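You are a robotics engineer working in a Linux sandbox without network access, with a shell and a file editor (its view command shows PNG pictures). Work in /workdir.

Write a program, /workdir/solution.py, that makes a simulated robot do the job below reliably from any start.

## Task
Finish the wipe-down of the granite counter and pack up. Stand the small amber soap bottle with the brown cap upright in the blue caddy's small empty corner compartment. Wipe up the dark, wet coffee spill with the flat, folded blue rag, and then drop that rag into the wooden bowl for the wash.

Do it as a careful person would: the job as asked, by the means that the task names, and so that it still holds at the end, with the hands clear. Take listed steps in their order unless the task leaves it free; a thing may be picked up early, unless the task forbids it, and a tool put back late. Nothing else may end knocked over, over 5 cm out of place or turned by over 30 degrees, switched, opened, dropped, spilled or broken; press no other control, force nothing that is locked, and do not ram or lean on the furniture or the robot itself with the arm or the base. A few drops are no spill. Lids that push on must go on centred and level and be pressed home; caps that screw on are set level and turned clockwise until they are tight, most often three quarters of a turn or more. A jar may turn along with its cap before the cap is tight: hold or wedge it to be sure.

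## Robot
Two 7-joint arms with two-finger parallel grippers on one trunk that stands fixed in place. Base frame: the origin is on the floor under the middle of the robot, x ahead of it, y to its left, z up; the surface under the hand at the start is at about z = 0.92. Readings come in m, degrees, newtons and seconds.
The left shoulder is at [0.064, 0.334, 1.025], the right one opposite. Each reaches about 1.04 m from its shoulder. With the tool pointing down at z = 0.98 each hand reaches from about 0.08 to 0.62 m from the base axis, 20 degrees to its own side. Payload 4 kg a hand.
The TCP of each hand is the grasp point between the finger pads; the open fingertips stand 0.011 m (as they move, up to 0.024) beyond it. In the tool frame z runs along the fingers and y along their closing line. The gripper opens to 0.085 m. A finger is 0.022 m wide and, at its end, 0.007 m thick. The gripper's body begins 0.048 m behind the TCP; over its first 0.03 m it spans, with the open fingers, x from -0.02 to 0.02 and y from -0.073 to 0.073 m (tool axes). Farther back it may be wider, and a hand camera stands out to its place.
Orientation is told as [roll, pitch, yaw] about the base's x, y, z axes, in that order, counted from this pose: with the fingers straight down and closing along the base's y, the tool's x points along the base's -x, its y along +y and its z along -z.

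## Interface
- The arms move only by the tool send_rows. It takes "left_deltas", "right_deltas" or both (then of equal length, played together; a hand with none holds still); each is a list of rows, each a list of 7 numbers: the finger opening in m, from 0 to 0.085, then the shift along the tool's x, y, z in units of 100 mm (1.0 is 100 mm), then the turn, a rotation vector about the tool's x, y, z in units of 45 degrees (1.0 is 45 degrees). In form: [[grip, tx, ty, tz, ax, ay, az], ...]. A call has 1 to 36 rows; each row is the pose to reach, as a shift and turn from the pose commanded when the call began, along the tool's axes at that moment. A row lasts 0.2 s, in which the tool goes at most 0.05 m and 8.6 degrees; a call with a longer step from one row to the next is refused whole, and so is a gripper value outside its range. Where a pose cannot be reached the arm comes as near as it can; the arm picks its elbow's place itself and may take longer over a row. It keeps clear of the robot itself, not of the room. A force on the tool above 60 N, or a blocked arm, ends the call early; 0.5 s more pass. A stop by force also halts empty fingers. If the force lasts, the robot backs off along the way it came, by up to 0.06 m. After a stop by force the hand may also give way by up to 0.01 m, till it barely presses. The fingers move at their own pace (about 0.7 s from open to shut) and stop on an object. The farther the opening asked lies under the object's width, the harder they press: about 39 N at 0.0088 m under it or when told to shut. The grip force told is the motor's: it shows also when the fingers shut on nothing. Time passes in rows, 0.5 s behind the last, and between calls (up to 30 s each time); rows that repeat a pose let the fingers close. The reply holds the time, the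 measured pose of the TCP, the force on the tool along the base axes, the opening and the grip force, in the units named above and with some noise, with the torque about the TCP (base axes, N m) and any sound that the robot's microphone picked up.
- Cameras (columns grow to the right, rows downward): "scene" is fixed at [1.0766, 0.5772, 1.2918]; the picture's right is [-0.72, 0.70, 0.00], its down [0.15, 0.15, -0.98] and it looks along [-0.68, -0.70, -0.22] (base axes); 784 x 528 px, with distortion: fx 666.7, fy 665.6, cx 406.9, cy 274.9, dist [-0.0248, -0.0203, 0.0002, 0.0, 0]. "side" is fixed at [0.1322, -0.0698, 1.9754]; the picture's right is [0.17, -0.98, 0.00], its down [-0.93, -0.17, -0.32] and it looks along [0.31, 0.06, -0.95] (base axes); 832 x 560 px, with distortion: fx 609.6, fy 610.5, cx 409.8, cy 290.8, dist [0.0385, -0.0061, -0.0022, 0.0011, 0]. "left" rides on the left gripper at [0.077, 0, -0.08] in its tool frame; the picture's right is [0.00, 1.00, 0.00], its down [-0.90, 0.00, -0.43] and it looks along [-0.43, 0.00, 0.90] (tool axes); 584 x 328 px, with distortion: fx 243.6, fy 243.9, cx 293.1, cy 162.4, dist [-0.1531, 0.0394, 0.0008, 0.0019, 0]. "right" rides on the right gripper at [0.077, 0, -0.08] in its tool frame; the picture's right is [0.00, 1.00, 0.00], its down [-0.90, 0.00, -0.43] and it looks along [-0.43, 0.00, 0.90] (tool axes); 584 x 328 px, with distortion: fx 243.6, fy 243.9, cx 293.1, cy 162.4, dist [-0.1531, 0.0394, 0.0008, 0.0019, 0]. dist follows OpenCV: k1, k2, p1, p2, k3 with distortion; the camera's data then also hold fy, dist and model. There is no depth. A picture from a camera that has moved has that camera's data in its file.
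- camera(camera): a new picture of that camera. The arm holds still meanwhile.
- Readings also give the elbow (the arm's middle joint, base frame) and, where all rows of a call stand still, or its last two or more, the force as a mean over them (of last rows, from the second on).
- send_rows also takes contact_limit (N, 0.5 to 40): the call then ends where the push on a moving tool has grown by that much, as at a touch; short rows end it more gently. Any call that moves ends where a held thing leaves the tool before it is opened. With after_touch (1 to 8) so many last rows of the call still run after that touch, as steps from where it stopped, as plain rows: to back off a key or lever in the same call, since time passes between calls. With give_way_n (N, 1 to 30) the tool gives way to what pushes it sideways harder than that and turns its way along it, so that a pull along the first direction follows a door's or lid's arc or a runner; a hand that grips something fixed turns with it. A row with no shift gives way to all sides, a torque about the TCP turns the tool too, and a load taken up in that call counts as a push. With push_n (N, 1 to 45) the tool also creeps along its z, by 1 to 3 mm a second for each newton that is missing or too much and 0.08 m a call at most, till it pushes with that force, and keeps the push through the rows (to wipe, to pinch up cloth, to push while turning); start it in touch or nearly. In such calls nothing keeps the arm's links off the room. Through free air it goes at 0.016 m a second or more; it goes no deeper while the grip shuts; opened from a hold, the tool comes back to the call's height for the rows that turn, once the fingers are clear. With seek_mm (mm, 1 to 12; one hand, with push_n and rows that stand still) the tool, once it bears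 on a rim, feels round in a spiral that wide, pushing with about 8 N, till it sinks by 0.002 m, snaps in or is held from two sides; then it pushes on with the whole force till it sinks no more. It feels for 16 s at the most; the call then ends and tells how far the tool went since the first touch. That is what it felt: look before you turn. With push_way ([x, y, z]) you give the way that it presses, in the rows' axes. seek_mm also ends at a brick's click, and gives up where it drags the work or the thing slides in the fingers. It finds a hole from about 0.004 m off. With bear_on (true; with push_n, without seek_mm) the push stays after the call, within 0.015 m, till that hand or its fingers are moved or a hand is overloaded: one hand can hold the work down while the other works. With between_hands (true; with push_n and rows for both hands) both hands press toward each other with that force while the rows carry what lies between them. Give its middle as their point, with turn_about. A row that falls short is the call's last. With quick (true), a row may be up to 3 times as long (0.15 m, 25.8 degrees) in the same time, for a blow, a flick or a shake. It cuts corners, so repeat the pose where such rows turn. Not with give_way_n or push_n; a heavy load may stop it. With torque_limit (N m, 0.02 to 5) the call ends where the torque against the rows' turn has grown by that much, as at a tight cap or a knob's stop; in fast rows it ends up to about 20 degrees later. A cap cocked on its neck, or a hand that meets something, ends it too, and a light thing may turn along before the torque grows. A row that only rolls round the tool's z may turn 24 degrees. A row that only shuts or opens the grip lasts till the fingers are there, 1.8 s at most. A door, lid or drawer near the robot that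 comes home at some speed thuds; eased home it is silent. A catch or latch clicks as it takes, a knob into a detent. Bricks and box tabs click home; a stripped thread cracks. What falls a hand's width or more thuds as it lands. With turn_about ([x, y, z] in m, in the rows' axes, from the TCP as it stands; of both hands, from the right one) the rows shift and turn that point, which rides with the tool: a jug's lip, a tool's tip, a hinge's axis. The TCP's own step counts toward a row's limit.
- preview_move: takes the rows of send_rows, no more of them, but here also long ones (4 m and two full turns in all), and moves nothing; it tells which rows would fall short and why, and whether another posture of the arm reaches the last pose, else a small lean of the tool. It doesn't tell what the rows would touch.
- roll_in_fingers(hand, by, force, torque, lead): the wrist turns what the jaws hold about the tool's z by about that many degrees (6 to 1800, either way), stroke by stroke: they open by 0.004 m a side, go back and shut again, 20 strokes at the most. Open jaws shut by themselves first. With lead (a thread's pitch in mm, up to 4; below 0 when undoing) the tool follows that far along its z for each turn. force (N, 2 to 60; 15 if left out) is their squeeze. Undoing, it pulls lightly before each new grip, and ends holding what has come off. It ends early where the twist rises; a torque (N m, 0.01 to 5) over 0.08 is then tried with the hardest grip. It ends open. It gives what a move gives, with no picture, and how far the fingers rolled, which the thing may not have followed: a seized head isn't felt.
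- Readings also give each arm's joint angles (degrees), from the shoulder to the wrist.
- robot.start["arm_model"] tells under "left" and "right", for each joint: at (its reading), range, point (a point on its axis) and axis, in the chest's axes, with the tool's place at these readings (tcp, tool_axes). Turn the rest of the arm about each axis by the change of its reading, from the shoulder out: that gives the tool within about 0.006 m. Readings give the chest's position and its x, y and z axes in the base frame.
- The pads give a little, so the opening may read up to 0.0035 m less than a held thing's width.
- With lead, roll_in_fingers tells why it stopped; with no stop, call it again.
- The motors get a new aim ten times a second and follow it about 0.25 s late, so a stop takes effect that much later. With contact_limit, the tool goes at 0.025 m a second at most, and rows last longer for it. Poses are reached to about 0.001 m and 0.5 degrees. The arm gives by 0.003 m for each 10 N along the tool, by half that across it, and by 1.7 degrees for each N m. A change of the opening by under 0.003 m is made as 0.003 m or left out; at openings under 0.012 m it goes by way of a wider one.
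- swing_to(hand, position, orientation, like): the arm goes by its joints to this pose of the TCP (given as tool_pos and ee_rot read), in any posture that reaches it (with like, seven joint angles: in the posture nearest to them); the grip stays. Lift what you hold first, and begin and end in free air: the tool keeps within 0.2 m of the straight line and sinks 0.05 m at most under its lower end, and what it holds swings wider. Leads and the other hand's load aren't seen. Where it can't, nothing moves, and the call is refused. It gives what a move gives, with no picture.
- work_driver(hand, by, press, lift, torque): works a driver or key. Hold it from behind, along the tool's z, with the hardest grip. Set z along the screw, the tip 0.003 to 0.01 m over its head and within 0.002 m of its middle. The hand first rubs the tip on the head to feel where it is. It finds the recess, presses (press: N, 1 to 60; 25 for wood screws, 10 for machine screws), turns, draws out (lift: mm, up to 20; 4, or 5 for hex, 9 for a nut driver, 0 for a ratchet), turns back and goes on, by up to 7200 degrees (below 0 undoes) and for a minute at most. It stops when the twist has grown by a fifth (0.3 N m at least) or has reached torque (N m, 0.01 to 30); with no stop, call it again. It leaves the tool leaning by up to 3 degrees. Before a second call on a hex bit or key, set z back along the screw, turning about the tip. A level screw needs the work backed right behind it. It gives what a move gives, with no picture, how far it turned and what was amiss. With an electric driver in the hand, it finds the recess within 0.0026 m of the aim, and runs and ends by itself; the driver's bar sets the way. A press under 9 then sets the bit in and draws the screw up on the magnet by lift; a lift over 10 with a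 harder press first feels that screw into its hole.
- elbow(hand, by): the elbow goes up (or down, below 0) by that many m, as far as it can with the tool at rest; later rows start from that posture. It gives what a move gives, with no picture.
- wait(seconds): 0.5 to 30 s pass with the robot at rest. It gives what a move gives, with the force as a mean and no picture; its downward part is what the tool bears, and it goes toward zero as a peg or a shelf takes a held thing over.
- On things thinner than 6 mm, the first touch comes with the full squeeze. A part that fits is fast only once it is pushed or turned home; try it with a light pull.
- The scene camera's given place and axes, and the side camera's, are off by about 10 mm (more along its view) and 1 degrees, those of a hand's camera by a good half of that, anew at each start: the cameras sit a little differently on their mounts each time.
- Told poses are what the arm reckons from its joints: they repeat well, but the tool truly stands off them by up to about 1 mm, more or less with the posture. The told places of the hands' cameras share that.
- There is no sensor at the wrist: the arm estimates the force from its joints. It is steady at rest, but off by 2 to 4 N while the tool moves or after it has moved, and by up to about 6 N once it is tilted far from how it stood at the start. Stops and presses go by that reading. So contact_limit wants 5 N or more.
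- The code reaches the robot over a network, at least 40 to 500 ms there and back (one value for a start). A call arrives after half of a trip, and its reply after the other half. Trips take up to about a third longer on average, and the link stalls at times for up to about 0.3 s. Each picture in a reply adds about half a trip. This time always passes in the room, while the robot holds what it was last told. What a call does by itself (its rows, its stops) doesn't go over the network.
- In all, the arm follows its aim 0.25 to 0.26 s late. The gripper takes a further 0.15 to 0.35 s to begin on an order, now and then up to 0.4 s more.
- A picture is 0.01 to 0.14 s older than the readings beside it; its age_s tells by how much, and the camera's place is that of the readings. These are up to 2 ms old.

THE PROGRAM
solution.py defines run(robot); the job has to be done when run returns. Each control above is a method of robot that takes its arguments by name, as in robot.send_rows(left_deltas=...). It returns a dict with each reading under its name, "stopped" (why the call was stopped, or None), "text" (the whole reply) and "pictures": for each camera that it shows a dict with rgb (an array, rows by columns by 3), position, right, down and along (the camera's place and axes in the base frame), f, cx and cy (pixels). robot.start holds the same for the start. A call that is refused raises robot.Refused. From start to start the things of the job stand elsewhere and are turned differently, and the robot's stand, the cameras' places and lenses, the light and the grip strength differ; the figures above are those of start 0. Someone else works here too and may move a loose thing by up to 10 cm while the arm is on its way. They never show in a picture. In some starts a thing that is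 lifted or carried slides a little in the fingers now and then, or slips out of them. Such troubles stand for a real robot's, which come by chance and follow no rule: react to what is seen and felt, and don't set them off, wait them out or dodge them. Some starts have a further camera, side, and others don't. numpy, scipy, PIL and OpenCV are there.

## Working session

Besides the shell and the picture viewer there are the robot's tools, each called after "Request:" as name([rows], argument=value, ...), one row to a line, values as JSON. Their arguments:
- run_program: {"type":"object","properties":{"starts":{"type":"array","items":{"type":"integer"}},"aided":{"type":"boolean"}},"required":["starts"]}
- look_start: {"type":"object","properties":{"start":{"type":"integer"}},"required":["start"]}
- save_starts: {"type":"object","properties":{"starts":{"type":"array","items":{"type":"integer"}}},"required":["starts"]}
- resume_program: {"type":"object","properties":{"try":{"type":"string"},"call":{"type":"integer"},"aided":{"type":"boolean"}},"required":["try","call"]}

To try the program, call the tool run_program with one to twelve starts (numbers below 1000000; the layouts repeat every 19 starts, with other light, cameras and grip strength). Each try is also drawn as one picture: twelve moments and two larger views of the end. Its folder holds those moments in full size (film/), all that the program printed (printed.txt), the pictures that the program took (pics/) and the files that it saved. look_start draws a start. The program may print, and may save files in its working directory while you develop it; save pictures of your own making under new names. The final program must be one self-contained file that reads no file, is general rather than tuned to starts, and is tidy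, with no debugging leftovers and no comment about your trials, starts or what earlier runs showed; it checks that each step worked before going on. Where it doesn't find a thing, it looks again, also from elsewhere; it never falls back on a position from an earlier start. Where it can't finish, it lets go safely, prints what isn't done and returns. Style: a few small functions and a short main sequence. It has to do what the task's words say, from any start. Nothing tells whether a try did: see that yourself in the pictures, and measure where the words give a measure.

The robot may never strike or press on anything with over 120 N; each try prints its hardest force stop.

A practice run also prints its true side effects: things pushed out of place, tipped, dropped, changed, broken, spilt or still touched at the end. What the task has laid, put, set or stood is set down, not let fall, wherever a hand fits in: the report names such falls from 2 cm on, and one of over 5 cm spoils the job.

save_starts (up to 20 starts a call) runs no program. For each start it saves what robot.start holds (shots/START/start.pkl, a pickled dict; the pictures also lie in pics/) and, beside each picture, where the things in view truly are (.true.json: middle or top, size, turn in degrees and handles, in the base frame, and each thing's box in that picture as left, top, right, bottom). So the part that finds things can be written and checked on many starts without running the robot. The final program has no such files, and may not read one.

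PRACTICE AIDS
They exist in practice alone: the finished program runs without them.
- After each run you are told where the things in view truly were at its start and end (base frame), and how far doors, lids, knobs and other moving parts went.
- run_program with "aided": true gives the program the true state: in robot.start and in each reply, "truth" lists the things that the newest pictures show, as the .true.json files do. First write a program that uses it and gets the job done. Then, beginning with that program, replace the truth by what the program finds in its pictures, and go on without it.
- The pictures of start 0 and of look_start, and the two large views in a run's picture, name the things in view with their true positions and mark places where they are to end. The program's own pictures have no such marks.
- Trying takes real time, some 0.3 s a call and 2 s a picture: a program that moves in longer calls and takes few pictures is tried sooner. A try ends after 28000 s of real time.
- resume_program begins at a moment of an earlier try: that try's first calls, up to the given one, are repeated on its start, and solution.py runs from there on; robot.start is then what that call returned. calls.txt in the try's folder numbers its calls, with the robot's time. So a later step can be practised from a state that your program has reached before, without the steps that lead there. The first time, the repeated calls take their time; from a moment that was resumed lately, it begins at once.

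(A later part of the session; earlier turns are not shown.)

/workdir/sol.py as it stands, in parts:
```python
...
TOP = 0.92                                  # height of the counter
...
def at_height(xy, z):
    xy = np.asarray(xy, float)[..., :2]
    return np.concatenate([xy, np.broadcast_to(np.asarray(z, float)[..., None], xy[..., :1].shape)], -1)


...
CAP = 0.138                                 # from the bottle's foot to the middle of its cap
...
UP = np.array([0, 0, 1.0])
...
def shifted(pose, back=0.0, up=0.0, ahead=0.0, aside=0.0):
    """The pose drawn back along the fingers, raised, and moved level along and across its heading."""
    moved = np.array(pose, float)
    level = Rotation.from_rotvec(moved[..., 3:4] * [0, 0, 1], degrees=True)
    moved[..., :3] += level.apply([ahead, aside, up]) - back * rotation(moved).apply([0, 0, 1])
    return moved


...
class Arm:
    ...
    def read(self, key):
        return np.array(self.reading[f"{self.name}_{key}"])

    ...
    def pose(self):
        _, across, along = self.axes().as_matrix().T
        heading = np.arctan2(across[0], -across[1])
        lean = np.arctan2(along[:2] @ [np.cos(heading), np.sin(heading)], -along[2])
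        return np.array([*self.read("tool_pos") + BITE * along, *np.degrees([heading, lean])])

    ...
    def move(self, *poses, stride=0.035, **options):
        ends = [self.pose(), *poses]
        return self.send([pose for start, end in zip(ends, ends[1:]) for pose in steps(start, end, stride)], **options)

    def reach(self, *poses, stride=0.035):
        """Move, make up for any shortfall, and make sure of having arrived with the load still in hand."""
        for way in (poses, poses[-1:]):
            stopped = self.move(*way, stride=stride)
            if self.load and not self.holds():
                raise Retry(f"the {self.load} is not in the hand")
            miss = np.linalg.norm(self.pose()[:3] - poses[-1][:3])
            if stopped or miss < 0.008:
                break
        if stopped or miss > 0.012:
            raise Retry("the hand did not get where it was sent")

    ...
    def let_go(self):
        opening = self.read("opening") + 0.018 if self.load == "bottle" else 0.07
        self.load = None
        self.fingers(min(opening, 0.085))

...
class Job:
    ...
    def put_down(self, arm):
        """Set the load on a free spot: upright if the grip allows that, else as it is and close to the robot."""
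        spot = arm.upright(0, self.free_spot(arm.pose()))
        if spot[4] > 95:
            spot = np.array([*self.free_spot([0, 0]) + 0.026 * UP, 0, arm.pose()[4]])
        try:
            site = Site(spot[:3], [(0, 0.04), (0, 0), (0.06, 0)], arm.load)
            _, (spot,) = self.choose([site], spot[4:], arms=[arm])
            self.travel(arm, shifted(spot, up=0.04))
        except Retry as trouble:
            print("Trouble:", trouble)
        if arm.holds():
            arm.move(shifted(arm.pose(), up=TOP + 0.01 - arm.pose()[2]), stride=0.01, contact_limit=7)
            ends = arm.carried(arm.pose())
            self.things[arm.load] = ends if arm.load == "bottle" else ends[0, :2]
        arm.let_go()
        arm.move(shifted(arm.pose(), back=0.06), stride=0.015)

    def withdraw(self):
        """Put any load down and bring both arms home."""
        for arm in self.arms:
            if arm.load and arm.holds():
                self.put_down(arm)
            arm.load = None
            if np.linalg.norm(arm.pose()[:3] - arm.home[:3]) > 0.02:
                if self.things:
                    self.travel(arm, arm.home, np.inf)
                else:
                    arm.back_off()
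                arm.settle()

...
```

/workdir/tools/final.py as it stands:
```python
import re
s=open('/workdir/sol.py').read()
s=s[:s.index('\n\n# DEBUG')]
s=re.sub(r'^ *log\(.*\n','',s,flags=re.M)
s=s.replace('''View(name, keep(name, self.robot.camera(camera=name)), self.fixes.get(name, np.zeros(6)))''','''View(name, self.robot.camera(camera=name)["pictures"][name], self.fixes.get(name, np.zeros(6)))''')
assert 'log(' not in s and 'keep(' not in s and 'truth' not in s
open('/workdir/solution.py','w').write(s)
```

View /workdir/out/spill.png

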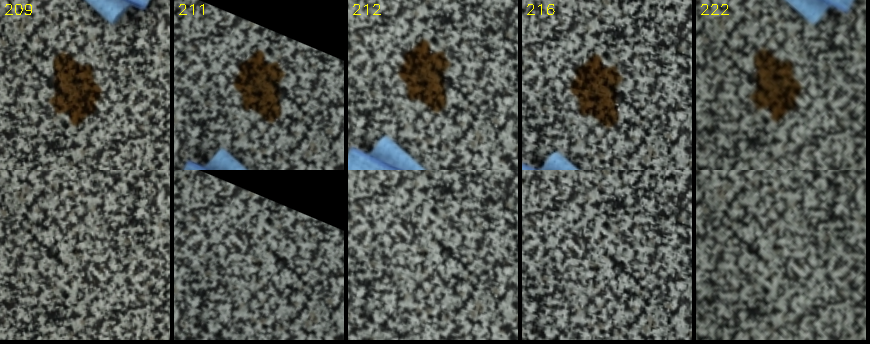

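Request:
run_program(starts=[381,479,594,709,825,959,1169])

```text
start 381: the program ran to its end; ended at 245 s after 97 calls; force stops 0; side effects: none; picture: runs/021_start381/film.png
truly, at the start (base frame, m): soap bottle middle [0.399, -0.175, 0.99], turned 84.0 degrees; small caddy well top [0.766, -0.213, 0.924], turned 174.0 degrees; microfibre rag middle [0.502, -0.034, 0.929], its own corners [[0.495, 0.03, 0.942], [0.564, 0.004, 0.935], [0.566, 0.004, 0.931], [0.493, 0.028, 0.938]], 20% lying open; wooden bowl middle [0.566, 0.304, 0.946], turned 94.0 degrees; flip lid middle [0.399, -0.175, 1.067], turned to -0.0 degrees (shut 0.0, open 150.0); cap middle [0.399, -0.175, 1.055], turned 84.0 degrees; surface spray nozzle middle [0.473, -0.161, 1.131], turned to -0.0 degrees (shut -90.0, open 0.0); surface spray trigger middle [0.478, -0.173, 1.103], turned to -0.0 degrees (shut 0.0, open 17.0); surface spray head middle [0.488, -0.193, 1.039], turned -66.0 degrees; surface spray bottle middle [0.49, -0.198, 1.011], turned -66.0 degrees; refill spray head middle [0.599, -0.297, 1.121], turned -176.0 degrees; refill spray bottle middle [0.594, -0.297, 1.094], turned -176.0 degrees; refill spray trigger middle [0.621, -0.295, 1.167], turned to -0.0 degrees (shut 0.0, open 17.0); refill spray nozzle middle [0.634, -0.294, 1.195], turned to -0.0 degrees (shut -90.0, open 0.0); box flap middle [0.644, -0.228, 1.056], turned to -0.0 degrees (shut 0.0, open 170.0); baking soda can middle [0.6, -0.299, 0.973], turned 170.0 degrees
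truly, at the end (base frame, m): soap bottle middle [0.764, -0.206, 0.994], turned 36.0 degrees; small caddy well top [0.766, -0.213, 0.924], turned 174.0 degrees; microfibre rag middle [0.558, 0.307, 0.944], its own corners [[0.612, 0.345, 0.931], [0.631, 0.286, 0.948], [0.629, 0.284, 0.94], [0.6, 0.349, 0.927]], 15% lying open; wooden bowl middle [0.566, 0.304, 0.946], turned 94.0 degrees; refill spray head middle [0.599, -0.297, 1.121], turned -176.0 degrees; refill spray nozzle middle [0.634, -0.294, 1.195], turned to -0.0 degrees (shut -90.0, open 0.0); refill spray trigger middle [0.621, -0.295, 1.167], turned to -0.0 degrees (shut 0.0, open 17.0); surface spray head middle [0.488, -0.193, 1.039], turned -66.0 degrees; surface spray nozzle middle [0.473, -0.161, 1.131], turned to -0.0 degrees (shut -90.0, open 0.0); surface spray trigger middle [0.478, -0.173, 1.103], turned to -0.0 degrees (shut 0.0, open 17.0); refill spray bottle middle [0.594, -0.297, 1.094], turned -176.0 degrees; degreaser spray head middle [0.676, -0.308, 1.058], turned -104.0 degrees; degreaser spray nozzle middle [0.684, -0.275, 1.166], turned to -90.0 degrees (shut -90.0, open 0.0); degreaser spray trigger middle [0.681, -0.287, 1.139], turned to -0.0 degrees (shut 0.0, open 17.0); surface spray bottle middle [0.49, -0.198, 1.011], turned -66.0 degrees; mirror plate middle [0.325, 0.56, 0.924], turned 180.0 degrees
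truly, parts that move: flip lid turns from 0 (shut) to 150 (open) degrees: -0 at the start, -0 to 0.2 on the way, -0 at the end; surface spray nozzle turns from -90 (shut) to 0 (open) degrees: -0 at the start, -0 to -0 on the way, -0 at the end; surface spray trigger turns from 0 (shut) to 17 (open) degrees: -0 at the start, -0 to -0 on the way, -0 at the end; refill spray trigger turns from 0 (shut) to 17 (open) degrees: -0 at the start, -0 to -0 on the way, -0 at the end; refill spray nozzle turns from -90 (shut) to 0 (open) degrees: -0 at the start, -0 to -0 on the way, -0 at the end; box flap turns from 0 (shut) to 170 (open) degrees: -0 at the start, -0 to -0 on the way, -0 at the end; degreaser spray nozzle turns from -90 (shut) to 0 (open) degrees: -90 at the start, -90 to -90 on the way, -90 at the end; degreaser spray trigger turns from 0 (shut) to 17 (open) degrees: -0 at the start, -0 to -0 on the way, -0 at the end
Done.

start 479: the program ran to its end; ended at 261 s after 97 calls; force stops 0; side effects: none; picture: runs/021_start479/film.png
truly, at the start (base frame, m): soap bottle middle [0.39, -0.15, 0.99], turned 148.0 degrees; small caddy well top [0.766, -0.213, 0.924], turned 174.0 degrees; microfibre rag middle [0.502, -0.034, 0.929], its own corners [[0.495, 0.03, 0.942], [0.564, 0.004, 0.935], [0.566, 0.004, 0.931], [0.493, 0.028, 0.938]], 20% lying open; wooden bowl middle [0.469, 0.201, 0.946], turned -56.0 degrees; flip lid middle [0.39, -0.15, 1.067], turned to -0.0 degrees (shut 0.0, open 150.0); cap middle [0.39, -0.15, 1.055], turned 148.0 degrees; surface spray nozzle middle [0.473, -0.161, 1.131], turned to -0.0 degrees (shut -90.0, open 0.0); surface spray trigger middle [0.478, -0.173, 1.103], turned to -0.0 degrees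 (shut 0.0, open 17.0); surface spray head middle [0.488, -0.193, 1.039], turned -66.0 degrees; surface spray bottle middle [0.49, -0.198, 1.011], turned -66.0 degrees; refill spray head middle [0.599, -0.297, 1.121], turned -176.0 degrees; refill spray trigger middle [0.621, -0.295, 1.167], turned to -0.0 degrees (shut 0.0, open 17.0); refill spray bottle middle [0.594, -0.297, 1.094], turned -176.0 degrees; refill spray nozzle middle [0.634, -0.294, 1.195], turned to -0.0 degrees (shut -90.0, open 0.0); box flap middle [0.644, -0.228, 1.056], turned to -0.0 degrees (shut 0.0, open 170.0); degreaser spray nozzle middle [0.684, -0.275, 1.166], turned to -90.0 degrees (shut -90.0, open 0.0)
truly, at the end (base frame, m): soap bottle middle [0.765, -0.208, 0.994], turned 99.0 degrees; microfibre rag middle [0.463, 0.205, 0.945], its own corners [[0.529, 0.217, 0.934], [0.524, 0.16, 0.952], [0.521, 0.158, 0.947], [0.517, 0.225, 0.927]], 15% lying open; wooden bowl middle [0.469, 0.201, 0.946], turned -56.0 degrees; refill spray head middle [0.599, -0.297, 1.121], turned -176.0 degrees; refill spray nozzle middle [0.634, -0.294, 1.195], turned to -0.0 degrees (shut -90.0, open 0.0); refill spray trigger middle [0.621, -0.295, 1.167], turned to -0.0 degrees (shut 0.0, open 17.0); surface spray head middle [0.488, -0.193, 1.039], turned -66.0 degrees; surface spray nozzle middle [0.473, -0.161, 1.131], turned to -0.0 degrees (shut -90.0, open 0.0); surface spray trigger middle [0.478, -0.173, 1.103], turned to -0.0 degrees (shut 0.0, open 17.0); refill spray bottle middle [0.594, -0.297, 1.094], turned -176.0 degrees; degreaser spray head middle [0.676, -0.308, 1.058], turned -104.0 degrees; degreaser spray nozzle middle [0.684, -0.275, 1.166], turned to -90.0 degrees (shut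 -90.0, open 0.0); degreaser spray trigger middle [0.681, -0.287, 1.139], turned to -0.0 degrees (shut 0.0, open 17.0); surface spray bottle middle [0.49, -0.198, 1.011], turned -66.0 degrees; mirror plate middle [0.325, 0.56, 0.924], turned 180.0 degrees; box flap middle [0.644, -0.228, 1.056], turned to -0.0 degrees (shut 0.0, open 170.0)
truly, parts that move: flip lid turns from 0 (shut) to 150 (open) degrees: -0 at the start, -0 to 0.7 on the way, -0 at the end; surface spray nozzle turns from -90 (shut) to 0 (open) degrees: -0 at the start, -0 to -0 on the way, -0 at the end; surface spray trigger turns from 0 (shut) to 17 (open) degrees: -0 at the start, -0 to -0 on the way, -0 at the end; refill spray trigger turns from 0 (shut) to 17 (open) degrees: -0 at the start, -0 to -0 on the way, -0 at the end; refill spray nozzle turns from -90 (shut) to 0 (open) degrees: -0 at the start, -0 to -0 on the way, -0 at the end; box flap turns from 0 (shut) to 170 (open) degrees: -0 at the start, -0 to -0 on the way, -0 at the end; degreaser spray nozzle turns from -90 (shut) to 0 (open) degrees: -90 at the start, -90 to -90 on the way, -90 at the end; degreaser spray trigger turns from 0 (shut) to 17 (open) degrees: -0 at the start, -0 to -0 on the way, -0 at the end
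Done.

start 594: the program ran to its end; ended at 232 s after 97 calls; force stops 0; side effects: none; picture: runs/021_start594/film.png
truly, at the start (base frame, m): soap bottle middle [0.681, -0.055, 0.99], turned 22.0 degrees; small caddy well top [0.766, -0.213, 0.924], turned 174.0 degrees; microfibre rag middle [0.502, -0.034, 0.929], its own corners [[0.495, 0.03, 0.942], [0.564, 0.004, 0.935], [0.566, 0.004, 0.931], [0.493, 0.028, 0.938]], 20% lying open; wooden bowl middle [0.328, 0.277, 0.946], turned -101.0 degrees; surface spray nozzle middle [0.473, -0.161, 1.131], turned to -0.0 degrees (shut -90.0, open 0.0); surface spray trigger middle [0.478, -0.173, 1.103], turned to -0.0 degrees (shut 0.0, open 17.0); surface spray head middle [0.488, -0.193, 1.039], turned -66.0 degrees; surface spray bottle middle [0.49, -0.198, 1.011], turned -66.0 degrees; refill spray head middle [0.599, -0.297, 1.121], turned -176.0 degrees; refill spray trigger middle [0.621, -0.295, 1.167], turned to -0.0 degrees (shut 0.0, open 17.0); refill spray nozzle middle [0.634, -0.294, 1.195], turned to -0.0 degrees (shut -90.0, open 0.0); refill spray bottle middle [0.594, -0.297, 1.094], turned -176.0 degrees; box flap middle [0.644, -0.228, 1.056], turned to -0.0 degrees (shut 0.0, open 170.0); degreaser spray nozzle middle [0.684, -0.275, 1.166], turned to -90.0 degrees (shut -90.0, open 0.0); degreaser spray trigger middle [0.681, -0.287, 1.139], turned to -0.0 degrees (shut 0.0, open 17.0); degreaser spray head middle [0.676, -0.308, 1.058], turned -104.0 degrees
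truly, at the end (base frame, m): soap bottle middle [0.764, -0.216, 0.994], turned -4.0 degrees; small caddy well top [0.766, -0.213, 0.924], turned 174.0 degrees; microfibre rag middle [0.32, 0.282, 0.945], its own corners [[0.372, 0.314, 0.93], [0.391, 0.257, 0.949], [0.391, 0.259, 0.942], [0.361, 0.317, 0.927]], 14% lying open; wooden bowl middle [0.328, 0.277, 0.946], turned -101.0 degrees; refill spray head middle [0.599, -0.297, 1.121], turned -176.0 degrees; refill spray nozzle middle [0.634, -0.294, 1.195], turned to -0.0 degrees (shut -90.0, open 0.0); refill spray trigger middle [0.621, -0.295, 1.167], turned to -0.0 degrees (shut 0.0, open 17.0); surface spray head middle [0.488, -0.193, 1.039], turned -66.0 degrees; surface spray nozzle middle [0.473, -0.161, 1.131], turned to -0.0 degrees (shut -90.0, open 0.0); surface spray trigger middle [0.478, -0.173, 1.103], turned to -0.0 degrees (shut 0.0, open 17.0); refill spray bottle middle [0.594, -0.297, 1.094], turned -176.0 degrees; degreaser spray head middle [0.676, -0.308, 1.058], turned -104.0 degrees; degreaser spray nozzle middle [0.684, -0.275, 1.166], turned to -90.0 degrees (shut -90.0, open 0.0); degreaser spray trigger middle [0.681, -0.287, 1.139], turned to -0.0 degrees (shut 0.0, open 17.0); surface spray bottle middle [0.49, -0.198, 1.011], turned -66.0 degrees; mirror plate middle [0.325, 0.56, 0.924], turned 180.0 degrees
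truly, parts that move: surface spray nozzle turns from -90 (shut) to 0 (open) degrees: -0 at the start, -0 to -0 on the way, -0 at the end; surface spray trigger turns from 0 (shut) to 17 (open) degrees: -0 at the start, -0 to -0 on the way, -0 at the end; refill spray trigger turns from 0 (shut) to 17 (open) degrees: -0 at the start, -0 to -0 on the way, -0 at the end; refill spray nozzle turns from -90 (shut) to 0 (open) degrees: -0 at the start, -0 to -0 on the way, -0 at the end; box flap turns from 0 (shut) to 170 (open) degrees: -0 at the start, -0 to -0 on the way, -0 at the end; degreaser spray nozzle turns from -90 (shut) to 0 (open) degrees: -90 at the start, -90 to -90 on the way, -90 at the end; degreaser spray trigger turns from 0 (shut) to 17 (open) degrees: -0 at the start, -0 to -0 on the way, -0 at the end; flip lid turns from 0 (shut) to 150 (open) degrees: -0 at the start, -0 to 0.9 on the way, -0 at the end
Done.

start 709: the program ran to its end; ended at 225 s after 97 calls; force stops 0; side effects: none; picture: runs/021_start709/film.png
truly, at the start (base frame, m): soap bottle middle [0.629, -0.016, 0.99], turned 59.0 degrees; small caddy well top [0.766, -0.213, 0.924], turned 174.0 degrees; microfibre rag middle [0.502, -0.034, 0.929], its own corners [[0.495, 0.03, 0.942], [0.564, 0.004, 0.935], [0.566, 0.004, 0.931], [0.493, 0.028, 0.938]], 20% lying open; wooden bowl middle [0.526, 0.298, 0.946], turned -23.0 degrees; surface spray nozzle middle [0.473, -0.161, 1.131], turned to -0.0 degrees (shut -90.0, open 0.0); surface spray trigger middle [0.478, -0.173, 1.103], turned to -0.0 degrees (shut 0.0, open 17.0); surface spray head middle [0.488, -0.193, 1.039], turned -66.0 degrees; surface spray bottle middle [0.49, -0.198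, 1.011], turned -66.0 degrees; refill spray head middle [0.599, -0.297, 1.121], turned -176.0 degrees; refill spray trigger middle [0.621, -0.295, 1.167], turned to -0.0 degrees (shut 0.0, open 17.0); refill spray nozzle middle [0.634, -0.294, 1.195], turned to -0.0 degrees (shut -90.0, open 0.0); refill spray bottle middle [0.594, -0.297, 1.094], turned -176.0 degrees; flip lid middle [0.629, -0.016, 1.067], turned to -0.0 degrees (shut 0.0, open 150.0); cap middle [0.629, -0.016, 1.055], turned 59.0 degrees; box flap middle [0.644, -0.228, 1.056], turned to -0.0 degrees (shut 0.0, open 170.0); degreaser spray nozzle middle [0.684, -0.275, 1.166], turned to -90.0 degrees (shut -90.0, open 0.0)
truly, at the end (base frame, m): soap bottle middle [0.764, -0.213, 0.994], turned 10.0 degrees; small caddy well top [0.766, -0.213, 0.924], turned 174.0 degrees; microfibre rag middle [0.517, 0.297, 0.944], its own corners [[0.573, 0.329, 0.931], [0.586, 0.27, 0.951], [0.585, 0.269, 0.946], [0.562, 0.334, 0.927]], 15% lying open; wooden bowl middle [0.526, 0.298, 0.946], turned -23.0 degrees; refill spray head middle [0.599, -0.297, 1.121], turned -176.0 degrees; refill spray nozzle middle [0.634, -0.294, 1.195], turned to -0.0 degrees (shut -90.0, open 0.0); refill spray trigger middle [0.621, -0.295, 1.167], turned to -0.0 degrees (shut 0.0, open 17.0); surface spray head middle [0.488, -0.193, 1.039], turned -66.0 degrees; surface spray nozzle middle [0.473, -0.161, 1.131], turned to -0.0 degrees (shut -90.0, open 0.0); surface spray trigger middle [0.478, -0.173, 1.103], turned to -0.0 degrees (shut 0.0, open 17.0); refill spray bottle middle [0.594, -0.297, 1.094], turned -176.0 degrees; degreaser spray head middle [0.676, -0.308, 1.058], turned -104.0 degrees; degreaser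 spray nozzle middle [0.684, -0.275, 1.166], turned to -90.0 degrees (shut -90.0, open 0.0); degreaser spray trigger middle [0.681, -0.287, 1.139], turned to -0.0 degrees (shut 0.0, open 17.0); surface spray bottle middle [0.49, -0.198, 1.011], turned -66.0 degrees; mirror plate middle [0.325, 0.56, 0.924], turned 180.0 degrees
truly, parts that move: surface spray nozzle turns from -90 (shut) to 0 (open) degrees: -0 at the start, -0 to -0 on the way, -0 at the end; surface spray trigger turns from 0 (shut) to 17 (open) degrees: -0 at the start, -0 to -0 on the way, -0 at the end; refill spray trigger turns from 0 (shut) to 17 (open) degrees: -0 at the start, -0 to -0 on the way, -0 at the end; refill spray nozzle turns from -90 (shut) to 0 (open) degrees: -0 at the start, -0 to -0 on the way, -0 at the end; flip lid turns from 0 (shut) to 150 (open) degrees: -0 at the start, -0 to 0.2 on the way, -0 at the end; box flap turns from 0 (shut) to 170 (open) degrees: -0 at the start, -0 to -0 on the way, -0 at the end; degreaser spray nozzle turns from -90 (shut) to 0 (open) degrees: -90 at the start, -90 to -90 on the way, -90 at the end; degreaser spray trigger turns from 0 (shut) to 17 (open) degrees: -0 at the start, -0 to -0 on the way, -0 at the end
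Done.

start 825: the program ran to its end; ended at 246 s after 97 calls; force stops 0; side effects: none; picture: runs/021_start825/film.png
truly, at the start (base frame, m): soap bottle middle [0.715, -0.089, 0.99], turned -5.0 degrees; small caddy well top [0.766, -0.213, 0.924], turned 174.0 degrees; microfibre rag middle [0.502, -0.034, 0.929], its own corners [[0.495, 0.03, 0.942], [0.564, 0.004, 0.935], [0.566, 0.004, 0.931], [0.493, 0.028, 0.938]], 20% lying open; wooden bowl middle [0.491, 0.207, 0.946], turned -48.0 degrees; surface spray nozzle middle [0.473, -0.161, 1.131], turned to -0.0 degrees (shut -90.0, open 0.0); surface spray trigger middle [0.478, -0.173, 1.103], turned to -0.0 degrees (shut 0.0, open 17.0); surface spray head middle [0.488, -0.193, 1.039], turned -66.0 degrees; surface spray bottle middle [0.49, -0.198, 1.011], turned -66.0 degrees; refill spray head middle [0.599, -0.297, 1.121], turned -176.0 degrees; refill spray trigger middle [0.621, -0.295, 1.167], turned to -0.0 degrees (shut 0.0, open 17.0); refill spray bottle middle [0.594, -0.297, 1.094], turned -176.0 degrees; refill spray nozzle middle [0.634, -0.294, 1.195], turned to -0.0 degrees (shut -90.0, open 0.0); box flap middle [0.644, -0.228, 1.056], turned to -0.0 degrees (shut 0.0, open 170.0); degreaser spray nozzle middle [0.684, -0.275, 1.166], turned to -90.0 degrees (shut -90.0, open 0.0); degreaser spray head middle [0.676, -0.308, 1.058], turned -104.0 degrees; degreaser spray trigger middle [0.681, -0.287, 1.139], turned to -0.0 degrees (shut 0.0, open 17.0)
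truly, at the end (base frame, m): soap bottle middle [0.765, -0.216, 0.994], turned 16.0 degrees; small caddy well top [0.766, -0.213, 0.924], turned 174.0 degrees; microfibre rag middle [0.482, 0.208, 0.944], its own corners [[0.544, 0.232, 0.932], [0.548, 0.172, 0.952], [0.546, 0.17, 0.947], [0.534, 0.237, 0.927]], 15% lying open; wooden bowl middle [0.491, 0.207, 0.946], turned -48.0 degrees; refill spray head middle [0.599, -0.297, 1.121], turned -176.0 degrees; refill spray nozzle middle [0.634, -0.294, 1.195], turned to -0.0 degrees (shut -90.0, open 0.0); refill spray trigger middle [0.621, -0.295, 1.167], turned to -0.0 degrees (shut 0.0, open 17.0); surface spray head middle [0.488, -0.193, 1.039], turned -66.0 degrees; surface spray nozzle middle [0.473, -0.161, 1.131], turned to -0.0 degrees (shut -90.0, open 0.0); surface spray trigger middle [0.478, -0.173, 1.103], turned to -0.0 degrees (shut 0.0, open 17.0); refill spray bottle middle [0.594, -0.297, 1.094], turned -176.0 degrees; degreaser spray head middle [0.676, -0.308, 1.058], turned -104.0 degrees; degreaser spray nozzle middle [0.684, -0.275, 1.166], turned to -90.0 degrees (shut -90.0, open 0.0); degreaser spray trigger middle [0.681, -0.287, 1.139], turned to -0.0 degrees (shut 0.0, open 17.0); surface spray bottle middle [0.49, -0.198, 1.011], turned -66.0 degrees; mirror plate middle [0.325, 0.56, 0.924], turned 180.0 degrees
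truly, parts that move: surface spray nozzle turns from -90 (shut) to 0 (open) degrees: -0 at the start, -0 to -0 on the way, -0 at the end; surface spray trigger turns from 0 (shut) to 17 (open) degrees: -0 at the start, -0 to -0 on the way, -0 at the end; refill spray trigger turns from 0 (shut) to 17 (open) degrees: -0 at the start, -0 to -0 on the way, -0 at the end; refill spray nozzle turns from -90 (shut) to 0 (open) degrees: -0 at the start, -0 to -0 on the way, -0 at the end; box flap turns from 0 (shut) to 170 (open) degrees: -0 at the start, -0 to -0 on the way, -0 at the end; degreaser spray nozzle turns from -90 (shut) to 0 (open) degrees: -90 at the start, -90 to -90 on the way, -90 at the end; degreaser spray trigger turns from 0 (shut) to 17 (open) degrees: -0 at the start, -0 to -0 on the way, -0 at the end; flip lid turns from 0 (shut) to 150 (open) degrees: -0 at the start, -0 to 0.2 on the way, -0 at the end
Done.

start 959: the program ran to its end; ended at 230 s after 97 calls; force stops 0; side effects: none; picture: runs/021_start959/film.png
truly, at the start (base frame, m): soap bottle middle [0.633, -0.057, 0.99], turned -127.0 degrees; small caddy well top [0.766, -0.213, 0.924], turned 174.0 degrees; microfibre rag middle [0.502, -0.034, 0.929], its own corners [[0.495, 0.03, 0.942], [0.564, 0.004, 0.935], [0.566, 0.004, 0.931], [0.493, 0.028, 0.938]], 20% lying open; wooden bowl middle [0.566, 0.152, 0.946], turned 93.0 degrees; surface spray nozzle middle [0.473, -0.161, 1.131], turned to -0.0 degrees (shut -90.0, open 0.0); surface spray trigger middle [0.478, -0.173, 1.103], turned to -0.0 degrees (shut 0.0, open 17.0); surface spray head middle [0.488, -0.193, 1.039], turned -66.0 degrees; surface spray bottle middle [0.49, -0.198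, 1.011], turned -66.0 degrees; refill spray head middle [0.599, -0.297, 1.121], turned -176.0 degrees; refill spray trigger middle [0.621, -0.295, 1.167], turned to -0.0 degrees (shut 0.0, open 17.0); refill spray bottle middle [0.594, -0.297, 1.094], turned -176.0 degrees; flip lid middle [0.633, -0.057, 1.067], turned to -0.0 degrees (shut 0.0, open 150.0); refill spray nozzle middle [0.634, -0.294, 1.195], turned to -0.0 degrees (shut -90.0, open 0.0); cap middle [0.633, -0.057, 1.055], turned -127.0 degrees; box flap middle [0.644, -0.228, 1.056], turned to -0.0 degrees (shut 0.0, open 170.0); degreaser spray nozzle middle [0.684, -0.275, 1.166], turned to -90.0 degrees (shut -90.0, open 0.0)
truly, at the end (base frame, m): soap bottle middle [0.764, -0.211, 0.994], turned -113.0 degrees; small caddy well top [0.766, -0.213, 0.924], turned 174.0 degrees; microfibre rag middle [0.556, 0.155, 0.945], its own corners [[0.615, 0.183, 0.931], [0.624, 0.122, 0.95], [0.622, 0.123, 0.941], [0.601, 0.188, 0.927]], 15% lying open; wooden bowl middle [0.566, 0.152, 0.946], turned 93.0 degrees; refill spray head middle [0.599, -0.297, 1.121], turned -176.0 degrees; refill spray nozzle middle [0.634, -0.294, 1.195], turned to -0.0 degrees (shut -90.0, open 0.0); refill spray trigger middle [0.621, -0.295, 1.167], turned to -0.0 degrees (shut 0.0, open 17.0); surface spray head middle [0.488, -0.193, 1.039], turned -66.0 degrees; surface spray nozzle middle [0.473, -0.161, 1.131], turned to -0.0 degrees (shut -90.0, open 0.0); surface spray trigger middle [0.478, -0.173, 1.103], turned to -0.0 degrees (shut 0.0, open 17.0); refill spray bottle middle [0.594, -0.297, 1.094], turned -176.0 degrees; degreaser spray head middle [0.676, -0.308, 1.058], turned -104.0 degrees; degreaser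 spray nozzle middle [0.684, -0.275, 1.166], turned to -90.0 degrees (shut -90.0, open 0.0); degreaser spray trigger middle [0.681, -0.287, 1.139], turned to -0.0 degrees (shut 0.0, open 17.0); surface spray bottle middle [0.49, -0.198, 1.011], turned -66.0 degrees; mirror plate middle [0.325, 0.56, 0.924], turned 180.0 degrees
truly, parts that move: surface spray nozzle turns from -90 (shut) to 0 (open) degrees: -0 at the start, -0 to -0 on the way, -0 at the end; surface spray trigger turns from 0 (shut) to 17 (open) degrees: -0 at the start, -0 to -0 on the way, -0 at the end; refill spray trigger turns from 0 (shut) to 17 (open) degrees: -0 at the start, -0 to -0 on the way, -0 at the end; flip lid turns from 0 (shut) to 150 (open) degrees: -0 at the start, -0 to 0.1 on the way, -0 at the end; refill spray nozzle turns from -90 (shut) to 0 (open) degrees: -0 at the start, -0 to -0 on the way, -0 at the end; box flap turns from 0 (shut) to 170 (open) degrees: -0 at the start, -0 to -0 on the way, -0 at the end; degreaser spray nozzle turns from -90 (shut) to 0 (open) degrees: -90 at the start, -90 to -90 on the way, -90 at the end; degreaser spray trigger turns from 0 (shut) to 17 (open) degrees: -0 at the start, -0 to -0 on the way, -0 at the end
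Done.

start 1169: the program ran to its end; ended at 294 s after 127 calls; force stops 0; side effects: none; picture: runs/021_start1169/film.png
truly, at the start (base frame, m): soap bottle middle [0.393, -0.287, 0.99], turned -5.0 degrees; small caddy well top [0.766, -0.313, 0.924], turned 174.0 degrees; microfibre rag middle [0.502, -0.134, 0.929], its own corners [[0.495, -0.07, 0.942], [0.563, -0.096, 0.935], [0.566, -0.096, 0.931], [0.493, -0.072, 0.938]], 20% lying open; wooden bowl middle [0.376, 0.164, 0.946], turned -92.0 degrees; surface spray head middle [0.488, -0.293, 1.039], turned -66.0 degrees; flip lid middle [0.393, -0.287, 1.067], turned to -0.0 degrees (shut 0.0, open 150.0); surface spray nozzle middle [0.473, -0.261, 1.131], turned to -0.0 degrees (shut -90.0, open 0.0); cap middle [0.393, -0.287, 1.055], turned -5.0 degrees; surface spray trigger middle [0.478, -0.273, 1.103], turned to -0.0 degrees (shut 0.0, open 17.0); refill spray head middle [0.599, -0.397, 1.121], turned -176.0 degrees; surface spray bottle middle [0.49, -0.298, 1.011], turned -66.0 degrees; refill spray bottle middle [0.594, -0.397, 1.094], turned -176.0 degrees; refill spray trigger middle [0.621, -0.395, 1.167], turned to -0.0 degrees (shut 0.0, open 17.0); refill spray nozzle middle [0.634, -0.394, 1.195], turned to -0.0 degrees (shut -90.0, open 0.0); box flap middle [0.644, -0.328, 1.056], turned to -0.0 degrees (shut 0.0, open 170.0); baking soda can middle [0.6, -0.399, 0.973], turned 170.0 degrees
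truly, at the end (base frame, m): soap bottle middle [0.764, -0.313, 0.994], turned -60.0 degrees; small caddy well top [0.766, -0.313, 0.924], turned 174.0 degrees; microfibre rag middle [0.379, 0.157, 0.945], its own corners [[0.318, 0.163, 0.927], [0.343, 0.223, 0.946], [0.346, 0.225, 0.942], [0.35, 0.16, 0.927]], 15% lying open; wooden bowl middle [0.376, 0.164, 0.946], turned -92.0 degrees; refill spray head middle [0.599, -0.397, 1.121], turned -176.0 degrees; surface spray nozzle middle [0.473, -0.261, 1.131], turned to -0.0 degrees (shut -90.0, open 0.0); surface spray head middle [0.488, -0.293, 1.039], turned -66.0 degrees; surface spray trigger middle [0.478, -0.273, 1.103], turned to -0.0 degrees (shut 0.0, open 17.0); refill spray nozzle middle [0.634, -0.394, 1.195], turned to -0.0 degrees (shut -90.0, open 0.0); refill spray trigger middle [0.621, -0.395, 1.167], turned to -0.0 degrees (shut 0.0, open 17.0); refill spray bottle middle [0.594, -0.397, 1.094], turned -176.0 degrees; degreaser spray head middle [0.676, -0.408, 1.058], turned -104.0 degrees; degreaser spray nozzle middle [0.684, -0.375, 1.166], turned to -90.0 degrees (shut -90.0, open 0.0); degreaser spray trigger middle [0.681, -0.387, 1.139], turned to -0.0 degrees (shut 0.0, open 17.0); surface spray bottle middle [0.49, -0.298, 1.011], turned -66.0 degrees; box flap middle [0.644, -0.328, 1.056], turned to -0.0 degrees (shut 0.0, open 170.0)
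truly, parts that move: flip lid turns from 0 (shut) to 150 (open) degrees: -0 at the start, -0 to 5.6 on the way, -0 at the end; surface spray nozzle turns from -90 (shut) to 0 (open) degrees: -0 at the start, -0 to -0 on the way, -0 at the end; surface spray trigger turns from 0 (shut) to 17 (open) degrees: -0 at the start, -0 to -0 on the way, -0 at the end; refill spray trigger turns from 0 (shut) to 17 (open) degrees: -0 at the start, -0 to -0 on the way, -0 at the end; refill spray nozzle turns from -90 (shut) to 0 (open) degrees: -0 at the start, -0 to -0 on the way, -0 at the end; box flap turns from 0 (shut) to 170 (open) degrees: -0 at the start, -0 to -0 on the way, -0 at the end; degreaser spray nozzle turns from -90 (shut) to 0 (open) degrees: -90 at the start, -90 to -90 on the way, -90 at the end; degreaser spray trigger turns from 0 (shut) to 17 (open) degrees: -0 at the start, -0 to -0 on the way, -0 at the end
Trouble: the hand did not get where it was sent
Trouble: the bottle is not in the hand
Done.
```

```bash
cd /workdir; python3 tools/spill.py 21; sed -n 20,72p runs/021_start1169/calls.txt | awk '{printf "%s:%s:%s  ", $1,$2,substr($4,1,4)}'; ls runs/021_start1169/pics | grep png | tr '\n' ' '
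```

```text
20:34.8:send  21:59.4:send  22:60.2:send  23:60.3:came  24:62.1:send  25:62.2:came  26:64.1:send  27:66.1:send  28:67.8:send  29:75.3:send  30:81.4:send  31:83.4:send  32:84.8:send  33:92.8:send  34:96.3:swin  35:96.4:came  36:96.6:came  37:96.8:came  38:97.0:came  39:99.5:send  40:102.0:send  41:102.1:came  42:104.4:send  43:104.5:came  44:107.9:send  45:110.3:send  46:112.8:send  47:112.9:came  48:115.2:send  49:115.2:came  50:118.9:send  51:138.8:send  52:139.6:send  53:139.7:came  54:141.4:send  55:141.5:came  56:143.5:send  57:145.5:send  58:147.2:send  59:156.8:send  60:156.9:came  61:157.1:came  62:157.3:came  63:157.5:came  64:158.8:send  65:164.3:send  66:166.5:send  67:168.1:send  68:175.9:send  69:177.5:swin  70:177.6:came  71:177.8:came  72:178.0:came  000_left.png 000_right.png 000_scene.png 000_side.png 007_scene.png 008_right.png 009_left.png 010_side.png 013_left.png 016_left.png 021_right.png 024_right.png 029_right.png 031_right.png 045_scene.png 046_right.png 047_left.png 048_side.png 052_left.png 054_left.png 059_right.png 062_right.png 067_right.png 069_right.png 076_scene.png 077_right.png 078_left.png 079_side.png 088_scene.png 089_right.png 090_left.png 091_side.png 094_left.png 096_left.png 101_right.png 103_right.png 108_right.png 121_scene.png 122_right.png 123_left.png 124_side.png 126_scene.png 127_right.png 128_left.png 129_side.png 136_scene.png 137_right.png 138_left.png 139_side.png 142_left.png 144_left.png 148_right.png 151_right.png 
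```

View /workdir/runs/021_start1169/film.png

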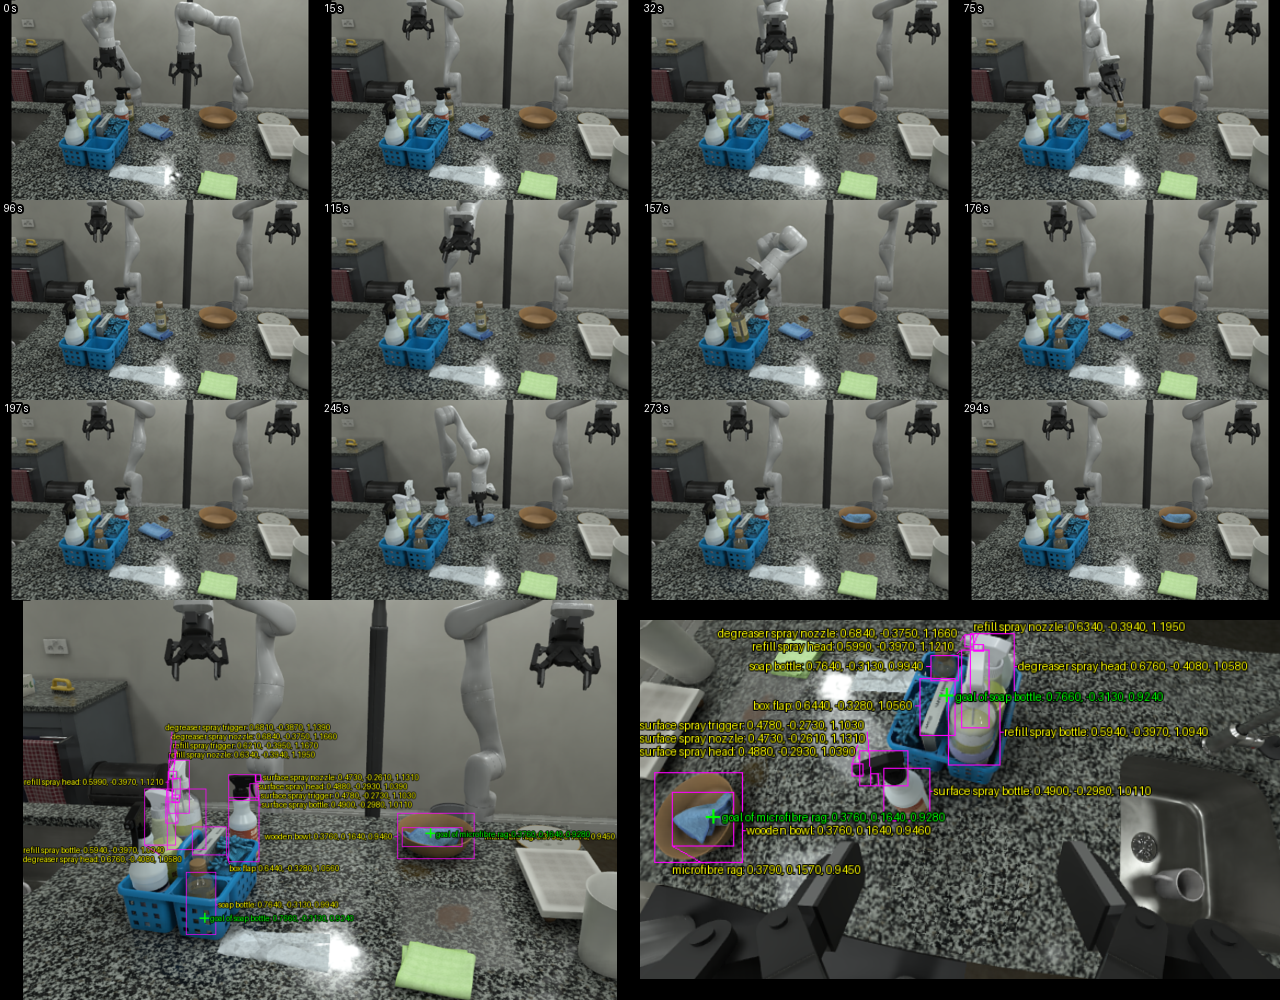

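View /workdir/out/spill.png

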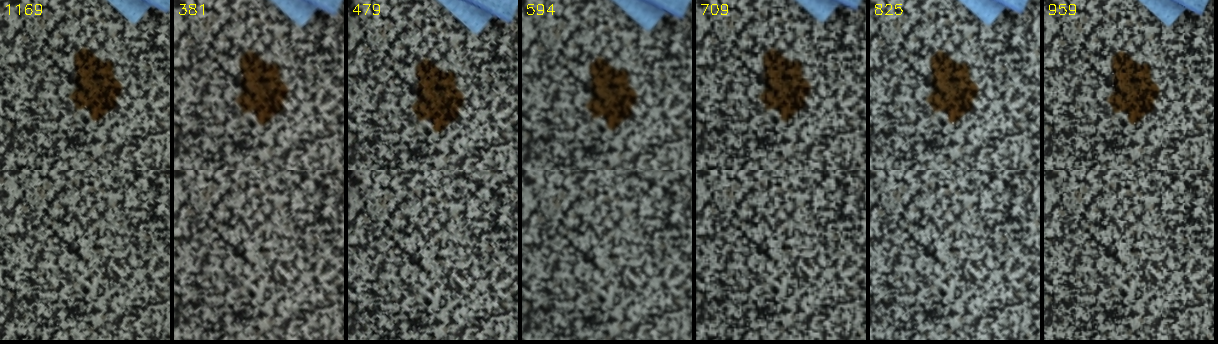

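```bash
cd /workdir; cp solution.py tools/final_v5.py; cat > solution.py <<'EOF'
def run(robot):
    s = robot.start
    print(s.get("stopped"), s["right_opening"], s["right_grasp_force"], s["right_tool_pos"], s["right_force"])
    print([(t["name"], t["centre"], t.get("tilt")) for t in s.get("truth", []) if t["name"] == "soap bottle"])
    for _ in range(2):
        s = robot.wait(seconds=0.5)
        print(s["right_opening"], s["right_grasp_force"], [(t["name"], t["centre"], t.get("tilt")) for t in s.get("truth", []) if t["name"] == "soap bottle"])
EOF
```

```text
(no output)
```

Request:
resume_program(try="021_start1169", call=29, aided=true)

```text
start 1169: the program ran to its end; ended at 78 s after 2 calls; force stops 0; side effects: none; picture: runs/022_start1169/film.png
truly, at the start (base frame, m): soap bottle middle [0.393, -0.287, 0.99], turned -5.0 degrees; small caddy well top [0.766, -0.313, 0.924], turned 174.0 degrees; microfibre rag middle [0.502, -0.134, 0.929], its own corners [[0.495, -0.07, 0.942], [0.563, -0.096, 0.935], [0.566, -0.096, 0.931], [0.493, -0.072, 0.938]], 20% lying open; wooden bowl middle [0.376, 0.164, 0.946], turned -92.0 degrees; surface spray head middle [0.488, -0.293, 1.039], turned -66.0 degrees; flip lid middle [0.393, -0.287, 1.067], turned to -0.0 degrees (shut 0.0, open 150.0); surface spray nozzle middle [0.473, -0.261, 1.131], turned to -0.0 degrees (shut -90.0, open 0.0); cap middle [0.393, -0.287, 1.055], turned -5.0 degrees; surface spray trigger middle [0.478, -0.273, 1.103], turned to -0.0 degrees (shut 0.0, open 17.0); refill spray head middle [0.599, -0.397, 1.121], turned -176.0 degrees; surface spray bottle middle [0.49, -0.298, 1.011], turned -66.0 degrees; refill spray bottle middle [0.594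, -0.397, 1.094], turned -176.0 degrees; refill spray trigger middle [0.621, -0.395, 1.167], turned to -0.0 degrees (shut 0.0, open 17.0); refill spray nozzle middle [0.634, -0.394, 1.195], turned to -0.0 degrees (shut -90.0, open 0.0); box flap middle [0.644, -0.328, 1.056], turned to -0.0 degrees (shut 0.0, open 170.0); baking soda can middle [0.6, -0.399, 0.973], turned 170.0 degrees
truly, at the end (base frame, m): soap bottle middle [0.497, -0.111, 1.003], turned -11.0 degrees; small caddy well top [0.766, -0.313, 0.924], turned 174.0 degrees; microfibre rag middle [0.502, -0.134, 0.929], its own corners [[0.494, -0.07, 0.938], [0.564, -0.095, 0.935], [0.566, -0.096, 0.932], [0.493, -0.071, 0.933]], 20% lying open; wooden bowl middle [0.376, 0.164, 0.946], turned -92.0 degrees; flip lid middle [0.502, -0.116, 1.08], turned to -0.0 degrees (shut 0.0, open 150.0); cap middle [0.502, -0.115, 1.068], turned -11.0 degrees; surface spray nozzle middle [0.473, -0.261, 1.131], turned to -0.0 degrees (shut -90.0, open 0.0); surface spray trigger middle [0.478, -0.273, 1.103], turned to -0.0 degrees (shut 0.0, open 17.0); surface spray head middle [0.488, -0.293, 1.039], turned -66.0 degrees; surface spray bottle middle [0.49, -0.298, 1.011], turned -66.0 degrees; box flap middle [0.644, -0.328, 1.056], turned to -0.0 degrees (shut 0.0, open 170.0); dusting mitt middle [0.646, -0.287, 0.971]; eraser box middle [0.644, -0.328, 0.989], turned 174.0 degrees; refill spray head middle [0.599, -0.397, 1.121], turned -176.0 degrees; refill spray trigger middle [0.621, -0.395, 1.167], turned to -0.0 degrees (shut 0.0, open 17.0); refill spray bottle middle [0.594, -0.397, 1.094], turned -176.0 degrees
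truly, parts that move: flip lid turns from 0 (shut) to 150 (open) degrees: -0 at the start, -0 to 0.2 on the way, -0 at the end; surface spray nozzle turns from -90 (shut) to 0 (open) degrees: -0 at the start, -0 to -0 on the way, -0 at the end; surface spray trigger turns from 0 (shut) to 17 (open) degrees: -0 at the start, -0 to -0 on the way, -0 at the end; refill spray trigger turns from 0 (shut) to 17 (open) degrees: -0 at the start, -0 to -0 on the way, -0 at the end; refill spray nozzle turns from -90 (shut) to 0 (open) degrees: -0 at the start, -0 to -0 on the way, -0 at the end; box flap turns from 0 (shut) to 170 (open) degrees: -0 at the start, -0 to -0 on the way, -0 at the end; degreaser spray nozzle turns from -90 (shut) to 0 (open) degrees: -90 at the start, -90 to -90 on the way, -90 at the end; degreaser spray trigger turns from 0 (shut) to 17 (open) degrees: -0 at the start, -0 to -0 on the way, -0 at the end
stopped in row 15 (right hand): the held thing left the tool; the commanded pose is now the measured one 0.0183 1.5 [0.5462, -0.1199, 1.1319] [1.0, 1.6, -1.2]
[('soap bottle', [0.493, -0.11, 1.003], 3)]
0.0 19.2 [('soap bottle', [0.497, -0.111, 1.003], 6)]
0.0 19.4 [('soap bottle', [0.497, -0.111, 1.003], 6)]
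```

```bash
cd /workdir; cp tools/final_v5.py solution.py
```

```text
(no output)
```

```bash
cd /workdir; python3 - <<'EOF'
s=open('sol.py').read()
def rep(a,b):
    global s
    assert s.count(a)==1,(a,s.count(a))
    s=s.replace(a,b)
rep('''            stopped = self.move(*way, stride=stride)
''','''            stopped = self.move(*way, stride=stride)
            if stopped:                     # fingers that lost their load need a moment to shut
                self.reading = self.robot.wait(seconds=0.7)
''')
rep('''        arm.let_go()
        arm.move(shifted(arm.pose(), back=0.06), stride=0.015)

    def withdraw(self):
        """Put any load down and bring both arms home."""
''','''            arm.let_go()
            arm.move(shifted(arm.pose(), back=0.06), stride=0.015)

    def withdraw(self):
        """Put any load down and bring both arms home, steering clear of a bottle that fell from the hand."""
''')
rep('''                self.put_down(arm)
            arm.load = None
''','''                self.put_down(arm)
            if arm.load == "bottle":
                self.things["bottle"] = at_height(arm.pose(), TOP) + [CAP * UP, 0 * UP]
            arm.load = None
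''')
open('sol.py','w').write(s)
EOF
python3 tools/final.py; cp sol.py tools/sol_v6.py; cp solution.py tools/final_v6.py; diff tools/final_v5.py solution.py
```

```text
518a519,520
>             if stopped:                     # fingers that lost their load need a moment to shut
>                 self.reading = self.robot.wait(seconds=0.7)
663,664c665,666
<         arm.let_go()
<         arm.move(shifted(arm.pose(), back=0.06), stride=0.015)
---
>             arm.let_go()
>             arm.move(shifted(arm.pose(), back=0.06), stride=0.015)
667c669
<         """Put any load down and bring both arms home."""
---
>         """Put any load down and bring both arms home, steering clear of a bottle that fell from the hand."""
670a673,674
>             if arm.load == "bottle":
>                 self.things["bottle"] = at_height(arm.pose(), TOP) + [CAP * UP, 0 * UP]
```

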